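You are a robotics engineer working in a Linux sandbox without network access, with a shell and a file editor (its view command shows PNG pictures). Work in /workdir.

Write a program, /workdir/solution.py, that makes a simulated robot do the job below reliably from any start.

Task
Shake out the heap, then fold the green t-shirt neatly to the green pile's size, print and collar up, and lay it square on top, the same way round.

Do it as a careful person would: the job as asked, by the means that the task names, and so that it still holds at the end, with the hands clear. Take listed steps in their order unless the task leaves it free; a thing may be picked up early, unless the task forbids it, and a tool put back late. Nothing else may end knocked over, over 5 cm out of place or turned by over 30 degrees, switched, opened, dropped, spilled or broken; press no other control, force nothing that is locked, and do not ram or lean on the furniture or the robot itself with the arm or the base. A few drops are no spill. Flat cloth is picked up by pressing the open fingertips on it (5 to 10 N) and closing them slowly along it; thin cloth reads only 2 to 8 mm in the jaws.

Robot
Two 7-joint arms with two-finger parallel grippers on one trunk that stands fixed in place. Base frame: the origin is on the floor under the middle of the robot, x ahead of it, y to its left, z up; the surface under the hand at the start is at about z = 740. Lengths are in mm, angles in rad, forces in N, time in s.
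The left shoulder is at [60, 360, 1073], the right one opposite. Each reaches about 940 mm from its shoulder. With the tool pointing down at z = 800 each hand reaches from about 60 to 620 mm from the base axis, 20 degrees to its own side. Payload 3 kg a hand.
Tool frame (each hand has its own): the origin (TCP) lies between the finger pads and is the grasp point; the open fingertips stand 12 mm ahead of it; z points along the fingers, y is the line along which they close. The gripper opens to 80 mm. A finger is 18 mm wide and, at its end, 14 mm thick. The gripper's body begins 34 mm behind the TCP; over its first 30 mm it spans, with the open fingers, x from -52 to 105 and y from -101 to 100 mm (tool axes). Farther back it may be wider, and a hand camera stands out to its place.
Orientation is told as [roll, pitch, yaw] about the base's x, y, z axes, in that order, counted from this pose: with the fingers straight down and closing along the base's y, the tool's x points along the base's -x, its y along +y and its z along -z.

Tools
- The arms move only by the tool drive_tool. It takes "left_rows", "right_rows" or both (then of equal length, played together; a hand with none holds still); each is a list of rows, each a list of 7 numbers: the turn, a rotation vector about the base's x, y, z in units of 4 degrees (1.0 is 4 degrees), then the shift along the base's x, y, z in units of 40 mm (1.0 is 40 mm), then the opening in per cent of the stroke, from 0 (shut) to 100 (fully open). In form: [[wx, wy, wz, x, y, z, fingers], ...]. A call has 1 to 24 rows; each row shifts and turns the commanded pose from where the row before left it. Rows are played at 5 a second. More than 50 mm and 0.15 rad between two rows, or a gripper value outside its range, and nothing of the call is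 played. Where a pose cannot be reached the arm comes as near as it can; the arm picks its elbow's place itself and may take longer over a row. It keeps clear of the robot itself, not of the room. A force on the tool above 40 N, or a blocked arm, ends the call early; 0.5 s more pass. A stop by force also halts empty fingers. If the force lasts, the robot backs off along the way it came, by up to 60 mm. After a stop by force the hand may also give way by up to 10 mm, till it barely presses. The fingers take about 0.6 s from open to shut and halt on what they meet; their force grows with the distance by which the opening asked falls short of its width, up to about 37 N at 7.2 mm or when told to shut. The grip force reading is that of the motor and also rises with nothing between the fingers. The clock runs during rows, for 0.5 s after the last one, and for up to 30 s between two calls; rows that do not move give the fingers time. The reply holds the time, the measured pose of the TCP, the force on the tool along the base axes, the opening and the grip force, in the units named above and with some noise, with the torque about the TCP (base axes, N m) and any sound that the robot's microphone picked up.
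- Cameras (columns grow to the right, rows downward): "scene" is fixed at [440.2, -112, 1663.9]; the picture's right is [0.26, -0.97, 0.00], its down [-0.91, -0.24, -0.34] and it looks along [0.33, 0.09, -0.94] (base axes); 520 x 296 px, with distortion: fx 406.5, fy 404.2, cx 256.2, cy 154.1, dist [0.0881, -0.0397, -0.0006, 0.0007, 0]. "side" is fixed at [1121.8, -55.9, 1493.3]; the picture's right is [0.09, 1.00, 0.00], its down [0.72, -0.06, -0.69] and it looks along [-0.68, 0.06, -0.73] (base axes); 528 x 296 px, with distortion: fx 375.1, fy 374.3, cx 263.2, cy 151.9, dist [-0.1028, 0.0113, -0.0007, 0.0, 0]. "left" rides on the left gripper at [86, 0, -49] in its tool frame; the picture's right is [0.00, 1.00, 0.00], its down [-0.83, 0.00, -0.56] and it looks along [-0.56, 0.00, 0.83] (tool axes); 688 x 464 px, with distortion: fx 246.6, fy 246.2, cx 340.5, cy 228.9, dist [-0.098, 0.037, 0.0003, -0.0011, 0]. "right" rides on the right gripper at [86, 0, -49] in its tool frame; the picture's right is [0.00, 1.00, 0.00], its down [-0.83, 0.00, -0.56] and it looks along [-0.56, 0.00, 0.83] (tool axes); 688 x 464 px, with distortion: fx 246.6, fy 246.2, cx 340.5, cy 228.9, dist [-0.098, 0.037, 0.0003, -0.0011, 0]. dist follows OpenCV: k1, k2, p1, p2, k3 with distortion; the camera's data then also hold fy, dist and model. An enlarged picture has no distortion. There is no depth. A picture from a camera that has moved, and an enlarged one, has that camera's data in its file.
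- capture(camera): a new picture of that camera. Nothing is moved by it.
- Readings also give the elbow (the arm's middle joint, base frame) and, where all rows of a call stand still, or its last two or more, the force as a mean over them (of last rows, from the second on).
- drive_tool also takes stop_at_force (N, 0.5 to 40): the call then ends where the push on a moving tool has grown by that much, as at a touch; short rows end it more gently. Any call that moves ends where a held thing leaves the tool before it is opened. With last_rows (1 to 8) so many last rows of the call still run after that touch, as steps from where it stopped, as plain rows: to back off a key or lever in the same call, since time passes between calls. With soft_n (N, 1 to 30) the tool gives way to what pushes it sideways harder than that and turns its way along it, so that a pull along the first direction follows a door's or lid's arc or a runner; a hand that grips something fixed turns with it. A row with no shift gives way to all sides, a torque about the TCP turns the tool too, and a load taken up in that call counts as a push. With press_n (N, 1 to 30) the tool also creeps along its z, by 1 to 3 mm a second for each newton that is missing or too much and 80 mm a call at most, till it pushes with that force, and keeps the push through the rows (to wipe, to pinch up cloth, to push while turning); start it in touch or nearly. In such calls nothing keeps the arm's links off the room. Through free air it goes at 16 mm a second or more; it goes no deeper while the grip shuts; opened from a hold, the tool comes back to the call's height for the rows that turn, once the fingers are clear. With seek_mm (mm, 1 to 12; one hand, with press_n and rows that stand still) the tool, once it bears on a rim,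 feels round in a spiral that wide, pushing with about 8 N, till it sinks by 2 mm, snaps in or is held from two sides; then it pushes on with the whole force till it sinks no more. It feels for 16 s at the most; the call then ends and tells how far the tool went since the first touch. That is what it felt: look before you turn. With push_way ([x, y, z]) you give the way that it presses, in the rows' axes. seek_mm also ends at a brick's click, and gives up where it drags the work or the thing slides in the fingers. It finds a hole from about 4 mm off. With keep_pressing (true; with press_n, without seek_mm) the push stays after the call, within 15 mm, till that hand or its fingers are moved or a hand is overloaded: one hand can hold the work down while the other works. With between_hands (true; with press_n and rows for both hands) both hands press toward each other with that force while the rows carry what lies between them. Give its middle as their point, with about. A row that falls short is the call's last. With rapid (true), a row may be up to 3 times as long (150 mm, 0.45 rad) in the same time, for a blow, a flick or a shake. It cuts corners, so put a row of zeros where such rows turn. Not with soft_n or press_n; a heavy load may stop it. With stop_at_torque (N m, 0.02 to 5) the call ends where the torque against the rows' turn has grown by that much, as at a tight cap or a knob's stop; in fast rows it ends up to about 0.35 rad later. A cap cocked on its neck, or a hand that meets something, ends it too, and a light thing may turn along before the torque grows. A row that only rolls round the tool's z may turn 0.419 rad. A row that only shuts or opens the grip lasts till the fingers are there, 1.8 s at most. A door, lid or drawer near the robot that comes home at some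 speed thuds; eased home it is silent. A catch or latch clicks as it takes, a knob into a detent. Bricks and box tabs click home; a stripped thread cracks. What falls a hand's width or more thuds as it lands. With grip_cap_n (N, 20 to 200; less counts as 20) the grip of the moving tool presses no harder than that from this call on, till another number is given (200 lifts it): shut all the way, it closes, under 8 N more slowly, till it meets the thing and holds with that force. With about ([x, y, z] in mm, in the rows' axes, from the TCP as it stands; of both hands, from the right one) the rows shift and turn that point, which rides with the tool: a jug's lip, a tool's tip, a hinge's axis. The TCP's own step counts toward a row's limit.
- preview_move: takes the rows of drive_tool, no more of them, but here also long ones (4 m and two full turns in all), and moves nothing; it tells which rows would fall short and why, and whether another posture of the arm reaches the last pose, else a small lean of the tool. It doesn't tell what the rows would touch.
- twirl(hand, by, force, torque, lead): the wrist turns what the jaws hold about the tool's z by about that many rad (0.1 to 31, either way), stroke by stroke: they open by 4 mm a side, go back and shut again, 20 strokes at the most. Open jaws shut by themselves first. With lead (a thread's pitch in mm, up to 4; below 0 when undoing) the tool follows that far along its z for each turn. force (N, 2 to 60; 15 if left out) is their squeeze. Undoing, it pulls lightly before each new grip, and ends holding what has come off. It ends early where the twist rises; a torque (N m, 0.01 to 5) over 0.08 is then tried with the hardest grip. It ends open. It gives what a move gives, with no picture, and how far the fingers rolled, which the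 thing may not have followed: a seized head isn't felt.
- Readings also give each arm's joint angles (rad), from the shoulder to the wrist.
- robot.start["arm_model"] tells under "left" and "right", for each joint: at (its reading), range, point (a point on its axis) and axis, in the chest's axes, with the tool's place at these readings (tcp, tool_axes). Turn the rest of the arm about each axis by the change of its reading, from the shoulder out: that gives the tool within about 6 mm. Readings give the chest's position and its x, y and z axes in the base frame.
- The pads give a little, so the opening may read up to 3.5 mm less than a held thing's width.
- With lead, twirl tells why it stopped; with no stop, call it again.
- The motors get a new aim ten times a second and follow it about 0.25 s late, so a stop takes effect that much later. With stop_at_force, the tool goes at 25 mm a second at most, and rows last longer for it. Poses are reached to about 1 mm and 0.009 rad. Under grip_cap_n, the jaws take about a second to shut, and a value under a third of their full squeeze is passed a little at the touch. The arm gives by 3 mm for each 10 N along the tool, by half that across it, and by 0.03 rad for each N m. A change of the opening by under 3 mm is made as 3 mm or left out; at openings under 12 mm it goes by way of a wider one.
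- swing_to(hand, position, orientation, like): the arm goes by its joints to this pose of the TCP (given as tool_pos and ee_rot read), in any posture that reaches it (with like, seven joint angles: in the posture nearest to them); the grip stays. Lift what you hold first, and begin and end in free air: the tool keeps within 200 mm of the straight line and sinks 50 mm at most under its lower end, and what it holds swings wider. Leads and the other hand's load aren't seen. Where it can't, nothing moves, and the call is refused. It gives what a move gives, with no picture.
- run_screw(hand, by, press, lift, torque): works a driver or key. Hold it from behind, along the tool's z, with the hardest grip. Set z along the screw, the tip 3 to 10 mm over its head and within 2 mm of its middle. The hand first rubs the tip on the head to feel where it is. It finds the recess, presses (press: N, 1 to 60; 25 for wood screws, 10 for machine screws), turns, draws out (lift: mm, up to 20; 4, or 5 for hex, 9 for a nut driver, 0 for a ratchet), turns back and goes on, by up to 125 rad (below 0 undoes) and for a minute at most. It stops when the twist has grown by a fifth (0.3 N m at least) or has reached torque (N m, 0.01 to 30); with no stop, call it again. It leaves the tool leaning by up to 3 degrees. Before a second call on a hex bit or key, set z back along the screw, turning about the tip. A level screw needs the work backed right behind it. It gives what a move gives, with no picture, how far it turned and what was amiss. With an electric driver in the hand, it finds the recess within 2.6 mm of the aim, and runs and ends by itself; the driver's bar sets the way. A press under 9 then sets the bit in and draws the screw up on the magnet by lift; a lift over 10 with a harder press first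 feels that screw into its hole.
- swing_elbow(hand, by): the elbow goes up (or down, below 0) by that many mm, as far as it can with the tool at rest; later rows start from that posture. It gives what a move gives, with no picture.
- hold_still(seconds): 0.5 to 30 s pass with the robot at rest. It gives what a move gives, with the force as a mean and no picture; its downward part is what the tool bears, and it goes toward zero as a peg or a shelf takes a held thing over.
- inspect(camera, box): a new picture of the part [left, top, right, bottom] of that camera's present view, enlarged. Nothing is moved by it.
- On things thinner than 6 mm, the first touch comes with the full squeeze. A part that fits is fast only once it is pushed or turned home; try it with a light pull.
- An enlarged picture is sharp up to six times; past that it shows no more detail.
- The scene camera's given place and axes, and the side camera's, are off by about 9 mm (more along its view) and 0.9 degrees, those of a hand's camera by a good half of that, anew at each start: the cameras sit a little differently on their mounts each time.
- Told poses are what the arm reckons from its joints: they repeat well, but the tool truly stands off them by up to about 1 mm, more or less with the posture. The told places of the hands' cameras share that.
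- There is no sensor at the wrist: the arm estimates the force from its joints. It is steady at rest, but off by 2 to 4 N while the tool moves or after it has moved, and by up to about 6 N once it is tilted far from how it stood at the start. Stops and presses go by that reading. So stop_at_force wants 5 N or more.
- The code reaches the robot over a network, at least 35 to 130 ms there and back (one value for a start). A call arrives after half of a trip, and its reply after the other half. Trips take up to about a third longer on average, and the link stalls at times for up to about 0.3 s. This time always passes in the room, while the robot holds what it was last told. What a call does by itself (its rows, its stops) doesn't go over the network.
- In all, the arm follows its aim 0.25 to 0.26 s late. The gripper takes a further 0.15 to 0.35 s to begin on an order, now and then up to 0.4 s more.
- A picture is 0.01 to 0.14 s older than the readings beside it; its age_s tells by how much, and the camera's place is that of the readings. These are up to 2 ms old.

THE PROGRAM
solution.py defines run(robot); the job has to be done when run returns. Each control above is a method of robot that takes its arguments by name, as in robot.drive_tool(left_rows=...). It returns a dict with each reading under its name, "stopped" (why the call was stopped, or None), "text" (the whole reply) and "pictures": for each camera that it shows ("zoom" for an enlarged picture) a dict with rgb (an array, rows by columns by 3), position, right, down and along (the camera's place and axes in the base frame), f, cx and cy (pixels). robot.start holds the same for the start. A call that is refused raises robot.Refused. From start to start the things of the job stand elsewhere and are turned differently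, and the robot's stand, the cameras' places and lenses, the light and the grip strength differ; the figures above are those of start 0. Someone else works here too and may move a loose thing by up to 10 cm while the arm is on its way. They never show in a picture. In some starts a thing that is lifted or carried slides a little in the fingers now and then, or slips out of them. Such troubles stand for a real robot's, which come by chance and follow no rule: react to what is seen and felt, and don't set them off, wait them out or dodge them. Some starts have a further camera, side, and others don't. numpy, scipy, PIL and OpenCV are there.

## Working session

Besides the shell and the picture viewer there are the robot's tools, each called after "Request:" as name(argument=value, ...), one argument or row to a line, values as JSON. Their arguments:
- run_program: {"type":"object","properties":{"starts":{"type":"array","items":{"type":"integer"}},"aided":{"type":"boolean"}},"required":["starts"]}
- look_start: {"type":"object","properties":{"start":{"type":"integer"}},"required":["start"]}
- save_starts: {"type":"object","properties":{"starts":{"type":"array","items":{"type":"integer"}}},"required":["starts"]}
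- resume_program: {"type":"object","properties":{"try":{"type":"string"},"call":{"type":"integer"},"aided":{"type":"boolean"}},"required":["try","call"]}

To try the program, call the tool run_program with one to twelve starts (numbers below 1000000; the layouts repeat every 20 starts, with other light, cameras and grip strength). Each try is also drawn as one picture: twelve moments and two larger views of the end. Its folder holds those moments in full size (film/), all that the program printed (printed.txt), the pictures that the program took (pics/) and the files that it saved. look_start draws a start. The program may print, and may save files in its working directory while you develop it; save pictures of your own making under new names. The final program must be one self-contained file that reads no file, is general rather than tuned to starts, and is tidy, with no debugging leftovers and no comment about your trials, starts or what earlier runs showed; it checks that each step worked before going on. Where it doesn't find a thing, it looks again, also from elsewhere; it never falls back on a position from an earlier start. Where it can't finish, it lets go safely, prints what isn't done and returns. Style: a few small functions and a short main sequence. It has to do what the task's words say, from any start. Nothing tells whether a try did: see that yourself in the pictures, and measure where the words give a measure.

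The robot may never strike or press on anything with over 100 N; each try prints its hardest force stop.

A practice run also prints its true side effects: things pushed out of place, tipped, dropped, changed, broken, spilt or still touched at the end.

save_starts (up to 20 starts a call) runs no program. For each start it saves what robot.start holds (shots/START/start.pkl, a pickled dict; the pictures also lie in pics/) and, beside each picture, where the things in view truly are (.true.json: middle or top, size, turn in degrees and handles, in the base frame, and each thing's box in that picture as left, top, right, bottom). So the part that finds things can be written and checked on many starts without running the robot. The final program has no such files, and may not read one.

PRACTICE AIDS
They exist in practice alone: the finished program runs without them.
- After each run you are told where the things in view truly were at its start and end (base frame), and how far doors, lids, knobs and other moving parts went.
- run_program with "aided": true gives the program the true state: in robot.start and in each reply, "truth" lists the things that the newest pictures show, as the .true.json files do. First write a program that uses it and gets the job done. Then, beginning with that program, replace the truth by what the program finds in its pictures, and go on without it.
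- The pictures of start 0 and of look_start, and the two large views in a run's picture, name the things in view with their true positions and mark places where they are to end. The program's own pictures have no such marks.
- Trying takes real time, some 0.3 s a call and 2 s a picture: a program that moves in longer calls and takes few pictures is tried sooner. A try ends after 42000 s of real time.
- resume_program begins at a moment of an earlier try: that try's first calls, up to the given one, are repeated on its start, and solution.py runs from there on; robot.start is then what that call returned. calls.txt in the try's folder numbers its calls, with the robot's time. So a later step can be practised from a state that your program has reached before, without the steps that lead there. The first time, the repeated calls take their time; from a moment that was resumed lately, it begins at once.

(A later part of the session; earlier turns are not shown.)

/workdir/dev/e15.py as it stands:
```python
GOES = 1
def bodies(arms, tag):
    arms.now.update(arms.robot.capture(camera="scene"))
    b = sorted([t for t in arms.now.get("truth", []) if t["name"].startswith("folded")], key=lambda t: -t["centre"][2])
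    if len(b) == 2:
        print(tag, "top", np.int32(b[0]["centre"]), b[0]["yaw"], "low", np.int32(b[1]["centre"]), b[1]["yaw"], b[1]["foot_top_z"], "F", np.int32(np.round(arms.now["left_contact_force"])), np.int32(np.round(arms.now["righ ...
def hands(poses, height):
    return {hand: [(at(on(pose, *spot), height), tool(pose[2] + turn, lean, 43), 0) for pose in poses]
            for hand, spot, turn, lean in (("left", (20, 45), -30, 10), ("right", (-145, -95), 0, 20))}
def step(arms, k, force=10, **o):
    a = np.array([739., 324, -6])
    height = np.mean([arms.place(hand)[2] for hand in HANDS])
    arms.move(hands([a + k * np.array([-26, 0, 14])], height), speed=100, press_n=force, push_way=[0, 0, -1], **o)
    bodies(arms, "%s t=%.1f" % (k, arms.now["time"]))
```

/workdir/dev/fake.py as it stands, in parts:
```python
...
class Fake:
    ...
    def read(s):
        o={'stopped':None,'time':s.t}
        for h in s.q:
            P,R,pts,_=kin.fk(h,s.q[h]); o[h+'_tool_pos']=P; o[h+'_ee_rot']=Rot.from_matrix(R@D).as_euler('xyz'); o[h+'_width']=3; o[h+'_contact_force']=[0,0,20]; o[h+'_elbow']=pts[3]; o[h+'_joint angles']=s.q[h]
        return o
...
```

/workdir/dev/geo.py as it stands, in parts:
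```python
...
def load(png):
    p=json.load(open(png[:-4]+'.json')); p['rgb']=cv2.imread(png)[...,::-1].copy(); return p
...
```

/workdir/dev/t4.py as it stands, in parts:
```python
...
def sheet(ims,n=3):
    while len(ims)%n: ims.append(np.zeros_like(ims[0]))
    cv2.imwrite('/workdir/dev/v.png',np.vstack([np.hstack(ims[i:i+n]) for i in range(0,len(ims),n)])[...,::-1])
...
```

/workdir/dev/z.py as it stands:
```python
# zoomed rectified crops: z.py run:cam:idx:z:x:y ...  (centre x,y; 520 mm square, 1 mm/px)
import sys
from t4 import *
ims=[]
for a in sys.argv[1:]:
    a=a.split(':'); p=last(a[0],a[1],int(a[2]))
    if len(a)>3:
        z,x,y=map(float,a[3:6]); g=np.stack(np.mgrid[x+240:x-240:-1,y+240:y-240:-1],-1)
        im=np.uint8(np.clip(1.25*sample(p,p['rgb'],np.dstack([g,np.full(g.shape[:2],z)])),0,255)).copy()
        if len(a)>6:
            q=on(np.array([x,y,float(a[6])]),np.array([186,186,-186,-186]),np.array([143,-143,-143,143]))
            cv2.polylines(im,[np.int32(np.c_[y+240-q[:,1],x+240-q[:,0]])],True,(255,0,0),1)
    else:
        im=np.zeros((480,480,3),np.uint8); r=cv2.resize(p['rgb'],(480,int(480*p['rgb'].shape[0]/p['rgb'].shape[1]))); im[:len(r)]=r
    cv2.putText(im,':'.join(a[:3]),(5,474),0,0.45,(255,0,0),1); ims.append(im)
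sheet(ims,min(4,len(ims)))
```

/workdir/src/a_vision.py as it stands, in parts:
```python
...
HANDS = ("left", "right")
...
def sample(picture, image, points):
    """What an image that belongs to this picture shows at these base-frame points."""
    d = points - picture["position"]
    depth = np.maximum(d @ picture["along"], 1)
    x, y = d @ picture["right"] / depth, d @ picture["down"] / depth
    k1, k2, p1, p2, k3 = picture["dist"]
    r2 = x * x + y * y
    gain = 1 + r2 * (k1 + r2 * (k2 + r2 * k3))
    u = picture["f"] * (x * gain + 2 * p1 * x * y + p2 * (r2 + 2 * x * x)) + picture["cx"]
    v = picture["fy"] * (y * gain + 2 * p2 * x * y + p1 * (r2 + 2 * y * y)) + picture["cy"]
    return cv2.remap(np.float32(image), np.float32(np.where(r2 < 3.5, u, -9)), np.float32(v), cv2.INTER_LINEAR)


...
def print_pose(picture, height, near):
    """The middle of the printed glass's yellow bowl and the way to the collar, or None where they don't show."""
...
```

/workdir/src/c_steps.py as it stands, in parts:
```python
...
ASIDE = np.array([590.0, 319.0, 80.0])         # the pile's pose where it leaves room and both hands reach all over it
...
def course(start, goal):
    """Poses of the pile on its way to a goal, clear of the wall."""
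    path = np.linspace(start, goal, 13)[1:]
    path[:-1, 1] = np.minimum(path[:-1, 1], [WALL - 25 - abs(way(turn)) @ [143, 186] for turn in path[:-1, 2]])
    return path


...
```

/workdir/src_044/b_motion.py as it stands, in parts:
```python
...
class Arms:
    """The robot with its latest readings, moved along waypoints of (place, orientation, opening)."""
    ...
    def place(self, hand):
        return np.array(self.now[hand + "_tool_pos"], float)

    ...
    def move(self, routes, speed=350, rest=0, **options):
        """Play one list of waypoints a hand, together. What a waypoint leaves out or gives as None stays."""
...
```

Request:
run_program(
  starts=[9,10],
  aided=true,
)

```text
start 9: the program ran to its end; ended at 132 s after 85 calls; force stops 0; side effects: none; picture: runs/062_start9/film.png
truly, at the start (base frame, mm): green t-shirt middle [682.0, -188.0, 784.0], its own corners (two of the hem, then the upper outer ends) [[588.0, -195.0, 743.0], [692.0, -169.0, 742.0], [601.0, -313.0, 752.0], [613.0, -128.0, 741.0]], the middle of its top edge [791.0, -219.0, 744.0], 12% lying open; folded green t-shirt middle [735.0, 323.0, 769.0], turned -97.0 degrees; folded green t-shirt middle [738.0, 312.0, 749.0], turned -100.0 degrees
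truly, at the end (base frame, mm): green t-shirt middle [682.0, -188.0, 784.0], its own corners (two of the hem, then the upper outer ends) [[588.0, -195.0, 743.0], [692.0, -169.0, 742.0], [601.0, -313.0, 752.0], [613.0, -128.0, 741.0]], the middle of its top edge [791.0, -219.0, 744.0], 12% lying open; folded green t-shirt middle [739.0, 327.0, 769.0], turned -97.0 degrees; folded green t-shirt middle [742.0, 315.0, 749.0], turned -100.0 degrees
pile [739. 324.  -6.] off [0. 0. 0.]
((20, 45), (-145, -95)) 10 100 -3 -2 -3 | -3 -3 | -3 -3 | -3 -3 |
pile [741. 323.  -7.] off [ 2. -1. -1.]
((20, 45), (-145, -95)) 10 100 -3 -3 -2 | -3 -3 | -3 -3 | -3 -2 |
pile [742. 325.  -7.] off [ 3.  1. -1.]
((20, 45), (-145, -95)) 10 100 -2 -3 -2 | -2 -3 | -3 -3 | -3 -3 |

start 10: the program ran to its end; ended at 126 s after 87 calls; force stops 0; side effects: none; picture: runs/062_start10/film.png
truly, at the start (base frame, mm): green t-shirt middle [698.0, -233.0, 784.0], its own corners (two of the hem, then the upper outer ends) [[792.0, -225.0, 743.0], [688.0, -251.0, 742.0], [779.0, -108.0, 752.0], [767.0, -292.0, 741.0]], the middle of its top edge [589.0, -201.0, 744.0], 12% lying open; folded green t-shirt middle [742.0, 262.0, 769.0], turned -80.0 degrees; folded green t-shirt middle [747.0, 264.0, 749.0], turned -83.0 degrees
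truly, at the end (base frame, mm): green t-shirt middle [698.0, -233.0, 784.0], its own corners (two of the hem, then the upper outer ends) [[792.0, -225.0, 743.0], [688.0, -251.0, 742.0], [779.0, -108.0, 752.0], [767.0, -292.0, 741.0]], the middle of its top edge [589.0, -201.0, 744.0], 12% lying open; folded green t-shirt middle [763.0, 255.0, 769.0], turned -86.0 degrees; folded green t-shirt middle [768.0, 251.0, 749.0], turned -88.0 degrees
pile [744. 265.  10.] off [0. 0. 0.]
((20, 45), (-145, -95)) 10 100 -3 -3 -3 | -3 -3 | -3 -3 | -3 -2 |
pile [757. 259.   6.] off [13. -6. -4.]
((20, 45), (-145, -95)) 10 100 -2 -3 -3 | -3 -3 | -3 -3 | -2 -3 |
pile [762. 258.   5.] off [17. -7. -5.]
((20, 45), (-145, -95)) 10 100 -3 -3 -3 | -2 -3 | -3 -3 | -3 -2 |
```

```bash
cd /workdir; for r in runs/0[23][0-9]_start*; do n=$(grep -c "^slid" $r/printed.txt); f=$(head -1 $r/calls.txt | cut -d' ' -f1); if [ "$n" -gt 0 ]; then echo -n "$(basename $r) "; grep -m2 "^pile" $r/printed.txt | cut -c1-24 | tr '\n' ' '; grep -o 'for hand, spot, turn, lean in.*' $r/solution.py | head -1 | cut -c30-110; fi; done
```

```text
022_start0  (("left", (-10, 60), -60, 10), ("right", (-140, -105), 30, 18))}
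022_start11  (("left", (-10, 60), -60, 10), ("right", (-140, -105), 30, 18))}
022_start4  (("left", (-10, 60), -60, 10), ("right", (-140, -105), 30, 18))}
022_start5  (("left", (-10, 60), -60, 10), ("right", (-140, -105), 30, 18))}
023_start0  (("left", (-10, 60), -60, 10), ("right", (-140, -105), 30, 18))}
023_start11  (("left", (-10, 60), -60, 10), ("right", (-140, -105), 30, 18))}
023_start4  (("left", (-10, 60), -60, 10), ("right", (-140, -105), 30, 18))}
023_start5  (("left", (-10, 60), -60, 10), ("right", (-140, -105), 30, 18))}
025_start11 pile [604. 237.  20.]  (("left", (-10, 60), -60, 10), ("right", (-140, -105), 30, 18))}
026_start11 pile [603. 238.  19.]  (("left", (-10, 60), -60, 10), ("right", (-140, -105), 30, 18))}
027_start11 pile [603. 238.  19.]  (("left", (-10, 60), -60, 10), ("right", (-140, -105), 30, 18))}
038_start13 pile [597. 324.  79.] pile [597. 324.  79.] of  (("left", (20, 45), -30, 10), ("right", (-145, -95), 0, 20))}
038_start18 pile [598. 320.  79.] pile [598. 320.  79.] of  (("left", (20, 45), -30, 10), ("right", (-145, -95), 0, 20))}
038_start19 pile [601. 322.  78.] pile [601. 322.  78.] of  (("left", (20, 45), -30, 10), ("right", (-145, -95), 0, 20))}
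038_start5 pile [595. 321.  80.] pile [595. 321.  80.] of  (("left", (20, 45), -30, 10), ("right", (-145, -95), 0, 20))}
039_start1 pile [785. 319.  -5.] pile [590. 320.  80.]  (("left", (20, 45), -30, 10), ("right", (-145, -95), 0, 20))}
039_start13 pile [821. 330.  11.] pile [591. 321.  80.]  (("left", (20, 45), -30, 10), ("right", (-145, -95), 0, 20))}
039_start16 pile [826. 289. -14.] pile [594. 328.  79.]  (("left", (20, 45), -30, 10), ("right", (-145, -95), 0, 20))}
039_start2 pile [770. 251.  18.] pile [598. 324.  78.]  (("left", (20, 45), -30, 10), ("right", (-145, -95), 0, 20))}
```

```bash
cd /workdir/dev; ls -d ../runs/03[2-9]* | xargs -n1 basename | tr '\n' ' '; python - <<'E'
from t4 import *
import os,re
ims=[]
for r in sorted(os.listdir('../runs')):
    if not 32<=int(r[:3])<=39: continue
    fs=sorted(glob.glob(f'../runs/{r}/pics/*_left.png'))
    for f in fs[2:12]:
        p=load(f)
        if p['position'][2]<1150 or p['position'][1]<150 or abs(p['along'][2])<0.7: continue
        g=print_pose(p,777,np.array([600,280.]))
        if g is not None and g[2]>60:
            G=np.stack(np.mgrid[830:350:-1.6,560:80:-1.6],-1)
            im=np.uint8(np.clip(1.25*sample(p,p['rgb'],np.dstack([G,np.full(G.shape[:2],777.)])),0,255)).copy()
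            cv2.putText(im,r,(5,294),0,0.45,(255,0,0),1); ims.append(im); break
print(len(ims)); sheet(ims,6)
E
```

```text
032_start0 032_start1 032_start18 033_start0 033_start1 034_start0 034_start11 034_start4 034_start5 035_start1 035_start13 035_start16 035_start2 036_start11 036_start18 036_start19 037_start11 037_start18 038_start13 038_start18 038_start19 038_start5 039_start1 039_start13 039_start16 039_start2 26
```

View /workdir/dev/v.png

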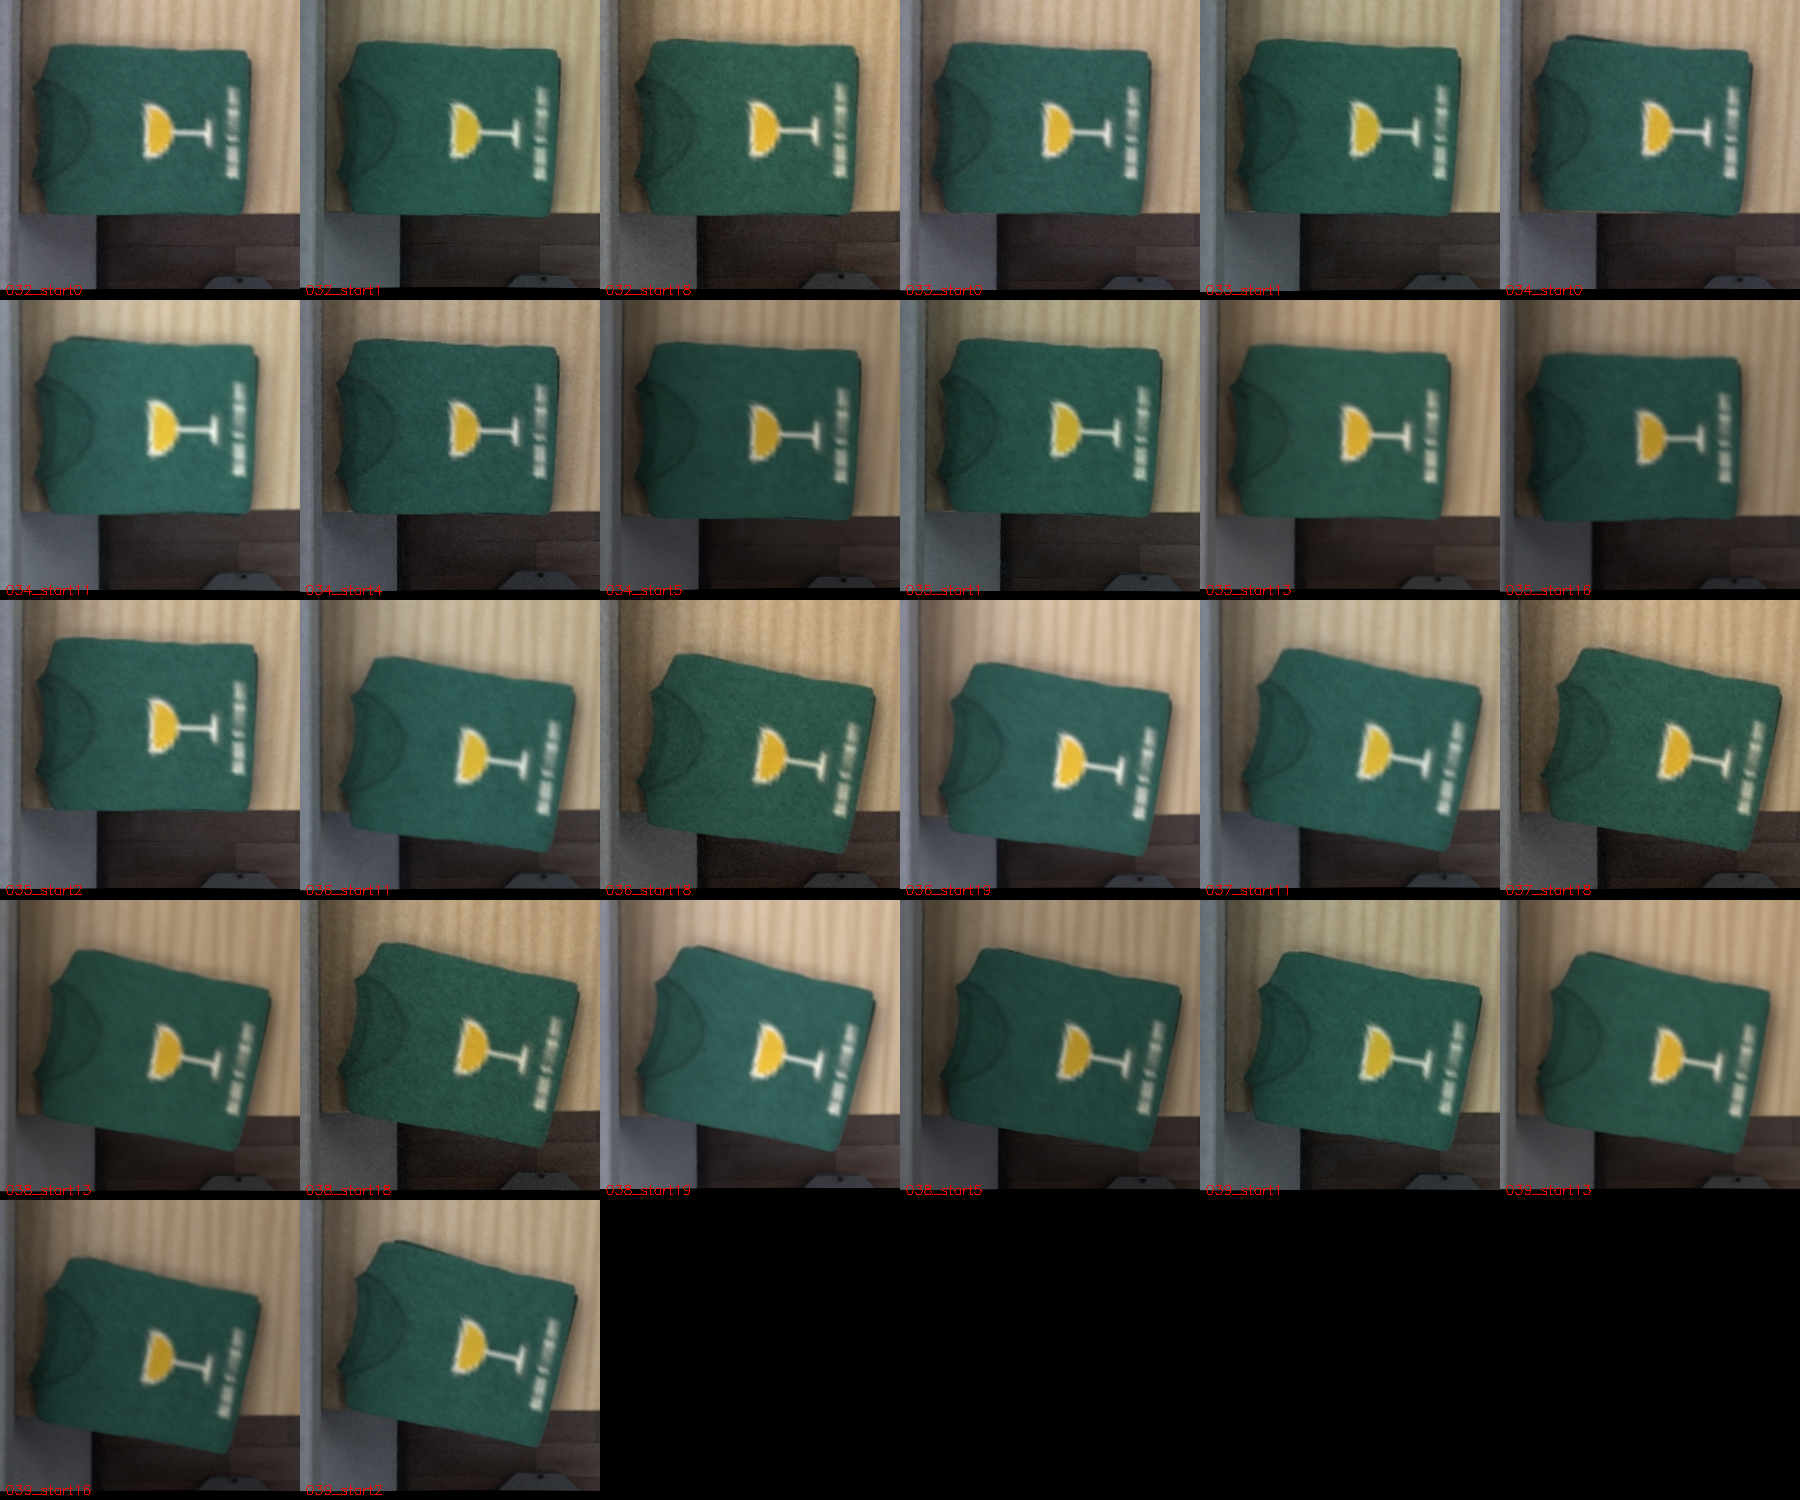

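```bash
cd /workdir; cat > dev/e16.py <<'E'
def run(robot):
    arms = Arms(robot)
    v = int(open("/workdir/dev/variant").read()); open("/workdir/dev/variant", "w").write(str(v + 1))
    a = np.array([739., 324, -6])
    path = course(a, ASIDE - [7, 2, -1])
    height = np.mean([arms.place(hand)[2] for hand in HANDS])
    arms.move(hands(path[:5], height), speed=25 + 0.7 * v, press_n=10, push_way=[0, 0, -1])
    bodies(arms, "%s t=%.1f" % (np.round(path[4]), arms.now["time"]))
E
bash dev/mk.sh src/a_vision.py src/b_motion.py src/c_steps.py dev/hooks.py dev/e15.py dev/e16.py; echo 0 > dev/variant
```

```text
(no output)
```

Request:
resume_program(
  try="046_start9",
  call=12,
  aided=true,
)

```text
start 9: the program ran to its end; ended at 26 s after 3 calls; force stops 0; side effects: staff pile was pushed out of place; staff pile is still touched; picture: runs/063_start9/film.png
truly, at the start (base frame, mm): green t-shirt middle [682.0, -188.0, 784.0], its own corners (two of the hem, then the upper outer ends) [[588.0, -195.0, 743.0], [692.0, -169.0, 742.0], [601.0, -313.0, 752.0], [613.0, -128.0, 741.0]], the middle of its top edge [791.0, -219.0, 744.0], 12% lying open; folded green t-shirt middle [735.0, 323.0, 769.0], turned -97.0 degrees; folded green t-shirt middle [738.0, 312.0, 749.0], turned -100.0 degrees
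truly, at the end (base frame, mm): green t-shirt middle [682.0, -188.0, 784.0], its own corners (two of the hem, then the upper outer ends) [[588.0, -195.0, 743.0], [692.0, -169.0, 742.0], [601.0, -313.0, 752.0], [613.0, -128.0, 741.0]], the middle of its top edge [791.0, -219.0, 744.0], 12% lying open; folded green t-shirt middle [681.0, 296.0, 767.0], turned -64.0 degrees; folded green t-shirt middle [685.0, 282.0, 749.0], turned -67.0 degrees
[674. 298.  30.] t=26.1 top [681 296 767] -64.0 low [685 282 749] -67.0 [736.0, 762.0] F [8 2 7] [-3  4  8]
```

Request:
resume_program(
  try="046_start9",
  call=12,
  aided=true,
)

```text
start 9: the program ran to its end; ended at 26 s after 3 calls; force stops 0; side effects: staff pile was pushed out of place; staff pile is still touched; picture: runs/064_start9/film.png
truly, at the start (base frame, mm): green t-shirt middle [682.0, -188.0, 784.0], its own corners (two of the hem, then the upper outer ends) [[588.0, -195.0, 743.0], [692.0, -169.0, 742.0], [601.0, -313.0, 752.0], [613.0, -128.0, 741.0]], the middle of its top edge [791.0, -219.0, 744.0], 12% lying open; folded green t-shirt middle [735.0, 323.0, 769.0], turned -97.0 degrees; folded green t-shirt middle [738.0, 312.0, 749.0], turned -100.0 degrees
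truly, at the end (base frame, mm): green t-shirt middle [682.0, -188.0, 784.0], its own corners (two of the hem, then the upper outer ends) [[588.0, -195.0, 743.0], [692.0, -169.0, 742.0], [601.0, -313.0, 752.0], [613.0, -128.0, 741.0]], the middle of its top edge [791.0, -219.0, 744.0], 12% lying open; folded green t-shirt middle [680.0, 296.0, 767.0], turned -64.0 degrees; folded green t-shirt middle [684.0, 282.0, 749.0], turned -67.0 degrees
[674. 298.  30.] t=25.8 top [680 296 767] -64.0 low [684 282 749] -67.0 [736.0, 762.0] F [ 6  2 10] [-2  5  9]
```

Request:
resume_program(
  try="046_start9",
  call=12,
  aided=true,
)

```text
start 9: the program ran to its end; ended at 26 s after 3 calls; force stops 0; side effects: staff pile was pushed out of place; staff pile is still touched; picture: runs/065_start9/film.png
truly, at the start (base frame, mm): green t-shirt middle [682.0, -188.0, 784.0], its own corners (two of the hem, then the upper outer ends) [[588.0, -195.0, 743.0], [692.0, -169.0, 742.0], [601.0, -313.0, 752.0], [613.0, -128.0, 741.0]], the middle of its top edge [791.0, -219.0, 744.0], 12% lying open; folded green t-shirt middle [735.0, 323.0, 769.0], turned -97.0 degrees; folded green t-shirt middle [738.0, 312.0, 749.0], turned -100.0 degrees
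truly, at the end (base frame, mm): green t-shirt middle [682.0, -188.0, 784.0], its own corners (two of the hem, then the upper outer ends) [[588.0, -195.0, 743.0], [692.0, -169.0, 742.0], [601.0, -313.0, 752.0], [613.0, -128.0, 741.0]], the middle of its top edge [791.0, -219.0, 744.0], 12% lying open; folded green t-shirt middle [680.0, 295.0, 767.0], turned -64.0 degrees; folded green t-shirt middle [683.0, 281.0, 749.0], turned -67.0 degrees
[674. 298.  30.] t=25.6 top [680 295 767] -64.0 low [683 281 749] -67.0 [736.0, 762.0] F [ 7  3 10] [-3  5  9]
```

Request:
resume_program(
  try="046_start9",
  call=12,
  aided=true,
)

```text
start 9: the program ran to its end; ended at 25 s after 3 calls; force stops 0; side effects: staff pile was pushed out of place; staff pile is still touched; picture: runs/066_start9/film.png
truly, at the start (base frame, mm): green t-shirt middle [682.0, -188.0, 784.0], its own corners (two of the hem, then the upper outer ends) [[588.0, -195.0, 743.0], [692.0, -169.0, 742.0], [601.0, -313.0, 752.0], [613.0, -128.0, 741.0]], the middle of its top edge [791.0, -219.0, 744.0], 12% lying open; folded green t-shirt middle [735.0, 323.0, 769.0], turned -97.0 degrees; folded green t-shirt middle [738.0, 312.0, 749.0], turned -100.0 degrees
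truly, at the end (base frame, mm): green t-shirt middle [682.0, -188.0, 784.0], its own corners (two of the hem, then the upper outer ends) [[588.0, -195.0, 743.0], [692.0, -169.0, 742.0], [601.0, -313.0, 752.0], [613.0, -128.0, 741.0]], the middle of its top edge [791.0, -219.0, 744.0], 12% lying open; folded green t-shirt middle [679.0, 297.0, 767.0], turned -63.0 degrees; folded green t-shirt middle [683.0, 283.0, 749.0], turned -65.0 degrees
[674. 298.  30.] t=25.4 top [679 297 767] -63.0 low [683 283 749] -65.0 [736.0, 762.0] F [6 4 9] [-1  6 10]
```

Request:
resume_program(
  try="046_start9",
  call=12,
  aided=true,
)

```text
start 9: the program ran to its end; ended at 25 s after 3 calls; force stops 0; side effects: staff pile was pushed out of place; staff pile is still touched; picture: runs/067_start9/film.png
truly, at the start (base frame, mm): green t-shirt middle [682.0, -188.0, 784.0], its own corners (two of the hem, then the upper outer ends) [[588.0, -195.0, 743.0], [692.0, -169.0, 742.0], [601.0, -313.0, 752.0], [613.0, -128.0, 741.0]], the middle of its top edge [791.0, -219.0, 744.0], 12% lying open; folded green t-shirt middle [735.0, 323.0, 769.0], turned -97.0 degrees; folded green t-shirt middle [738.0, 312.0, 749.0], turned -100.0 degrees
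truly, at the end (base frame, mm): green t-shirt middle [682.0, -188.0, 784.0], its own corners (two of the hem, then the upper outer ends) [[588.0, -195.0, 743.0], [692.0, -169.0, 742.0], [601.0, -313.0, 752.0], [613.0, -128.0, 741.0]], the middle of its top edge [791.0, -219.0, 744.0], 12% lying open; folded green t-shirt middle [679.0, 298.0, 767.0], turned -63.0 degrees; folded green t-shirt middle [682.0, 284.0, 749.0], turned -66.0 degrees
[674. 298.  30.] t=25.2 top [679 298 767] -63.0 low [682 284 749] -66.0 [736.0, 762.0] F [7 4 8] [-5  4 11]
```

Request:
resume_program(
  try="046_start9",
  call=12,
  aided=true,
)

```text
start 9: the program ran to its end; ended at 25 s after 3 calls; force stops 0; side effects: staff pile was pushed out of place; staff pile is still touched; picture: runs/068_start9/film.png
truly, at the start (base frame, mm): green t-shirt middle [682.0, -188.0, 784.0], its own corners (two of the hem, then the upper outer ends) [[588.0, -195.0, 743.0], [692.0, -169.0, 742.0], [601.0, -313.0, 752.0], [613.0, -128.0, 741.0]], the middle of its top edge [791.0, -219.0, 744.0], 12% lying open; folded green t-shirt middle [735.0, 323.0, 769.0], turned -97.0 degrees; folded green t-shirt middle [738.0, 312.0, 749.0], turned -100.0 degrees
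truly, at the end (base frame, mm): green t-shirt middle [682.0, -188.0, 784.0], its own corners (two of the hem, then the upper outer ends) [[588.0, -195.0, 743.0], [692.0, -169.0, 742.0], [601.0, -313.0, 752.0], [613.0, -128.0, 741.0]], the middle of its top edge [791.0, -219.0, 744.0], 12% lying open; folded green t-shirt middle [679.0, 297.0, 767.0], turned -63.0 degrees; folded green t-shirt middle [683.0, 283.0, 749.0], turned -66.0 degrees
[674. 298.  30.] t=25.0 top [679 297 767] -63.0 low [683 283 749] -66.0 [736.0, 762.0] F [ 8  3 10] [-4  7 10]
```

Request:
resume_program(
  try="046_start9",
  call=12,
  aided=true,
)

```text
start 9: the program ran to its end; ended at 25 s after 3 calls; force stops 0; side effects: staff pile was pushed out of place; staff pile is still touched; picture: runs/069_start9/film.png
truly, at the start (base frame, mm): green t-shirt middle [682.0, -188.0, 784.0], its own corners (two of the hem, then the upper outer ends) [[588.0, -195.0, 743.0], [692.0, -169.0, 742.0], [601.0, -313.0, 752.0], [613.0, -128.0, 741.0]], the middle of its top edge [791.0, -219.0, 744.0], 12% lying open; folded green t-shirt middle [735.0, 323.0, 769.0], turned -97.0 degrees; folded green t-shirt middle [738.0, 312.0, 749.0], turned -100.0 degrees
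truly, at the end (base frame, mm): green t-shirt middle [682.0, -188.0, 784.0], its own corners (two of the hem, then the upper outer ends) [[588.0, -195.0, 743.0], [692.0, -169.0, 742.0], [601.0, -313.0, 752.0], [613.0, -128.0, 741.0]], the middle of its top edge [791.0, -219.0, 744.0], 12% lying open; folded green t-shirt middle [677.0, 298.0, 767.0], turned -62.0 degrees; folded green t-shirt middle [680.0, 284.0, 749.0], turned -64.0 degrees
[674. 298.  30.] t=24.8 top [677 298 767] -62.0 low [680 284 749] -64.0 [736.0, 762.0] F [6 3 9] [-2  4  9]
```

```bash
cd /workdir; for r in 039_start{1,13,16,2} 043_start{0,3,6,7} 044_start{10,12,8,9} 045_start{28,29,30,32}; do echo -n "$r "; grep "^pile\|^turned\|^pushed" runs/$r/printed.txt | tail -5 | sed -E 's/pile .* off//; s/ t=.*//' | tr '\n' ' '; echo; done; ls runs/045_start30/film; python -c "
from PIL import Image
i=Image.open('/workdir/runs/045_start30/film.png'); print(i.size); w,h=i.size; i.crop((0,int(h*0.55),w,h)).save('/workdir/dev/v.png')"
```

```text
039_start1  [-195.    0.   86.] turned  [-72.  -5.  36.] pushed  [ 8. 31. 20.] 
039_start13  [-230.   -9.   70.] turned  [-67. -12.  20.] pushed  [-6.  5.  8.] 
039_start16  [-230.   38.   93.] turned  [-77.   2.  44.] pushed  [ 2. 12. 15.] 
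039_start2 pile [770. 251.  18.] pile [598. 324.  78.] 
043_start0  [-238.   57.   73.] turned  [-73. -10.  24.] pushed  [-2.  2. 11.] 
043_start3  [-217.   -6.   86.] turned  [-74.  -1.  37.] pushed  [ 2. 19. 14.] 
043_start6  [-197.   -5.   83.] turned  [-76.  -9.  33.] pushed  [ 1. 11. 13.] 
043_start7  [-219.   25.   83.] turned  [-74.  -5.  32.] pushed  [ 4.  5. 11.] 
044_start10  [-63.  25.  37.] turned  [-65. -28.  15.] pushed  [  2. -18.   5.] 
044_start12  [-153.   13.   65.] turned  [-57. -31.   8.] pushed  [  4. -12.   6.] 
044_start8  [-151.   32.   82.] turned  [-53. -19.  24.] pushed  [ 2. -9.  8.] 
044_start9  [-153.   -5.   88.] turned  [-72. -28.  26.] pushed  [  9. -15.   6.] 
045_start28  [-150.   23.   80.] turned  [-62. -12.  27.] pushed  [ 5. -1. 10.] 
045_start29  [-148.   -2.   87.] turned  [-73.  -8.  35.] pushed  [ 2.  3. 12.] 
045_start30  [-43.  29.  28.] turned  [-48.  16.  22.] pushed  [-17.  21.  17.] 
045_start32  [-148.   14.   62.] turned  [-60. -12.  15.] pushed  [-7.  6. 12.] 
00_0s.png
01_40s.png
02_80s.png
03_118s.png
04_169s.png
05_240s.png
06_302s.png
07_418s.png
08_583s.png
09_720s.png
10_820s.png
11_894s.png
(1280, 1000)
```

View /workdir/dev/v.png

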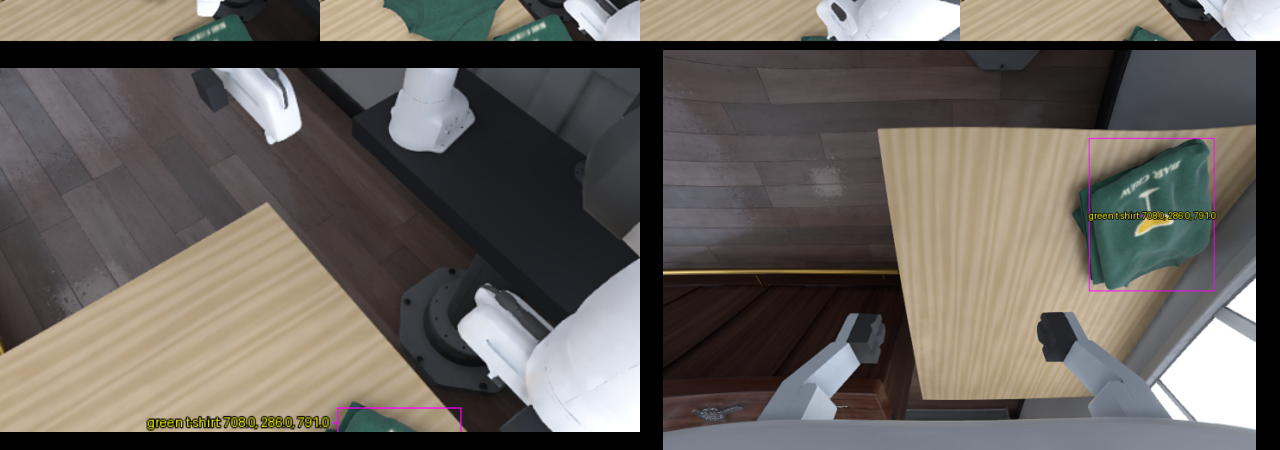

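```bash
cd /workdir/dev; ls ../runs/045_start30/pics | tail -12; python z.py 045_start30:left:1:760:744:264:10 045_start30:left:-2:760:744:264:10 045_start30:left:-1:760:744:264:10 045_start30:side:-1:760:744:264:10 045_start29:left:1:760:739:324:-6 045_start29:left:-2:760:739:324:-6 045_start29:left:-1:760:739:324:-6 045_start29:scene:-1:760:739:324:-6
```

```text
560_left.json
560_left.png
562_left.json
562_left.png
571_left.json
571_left.png
573_left.json
573_left.png
575_side.json
575_side.png
576_scene.json
576_scene.png
```

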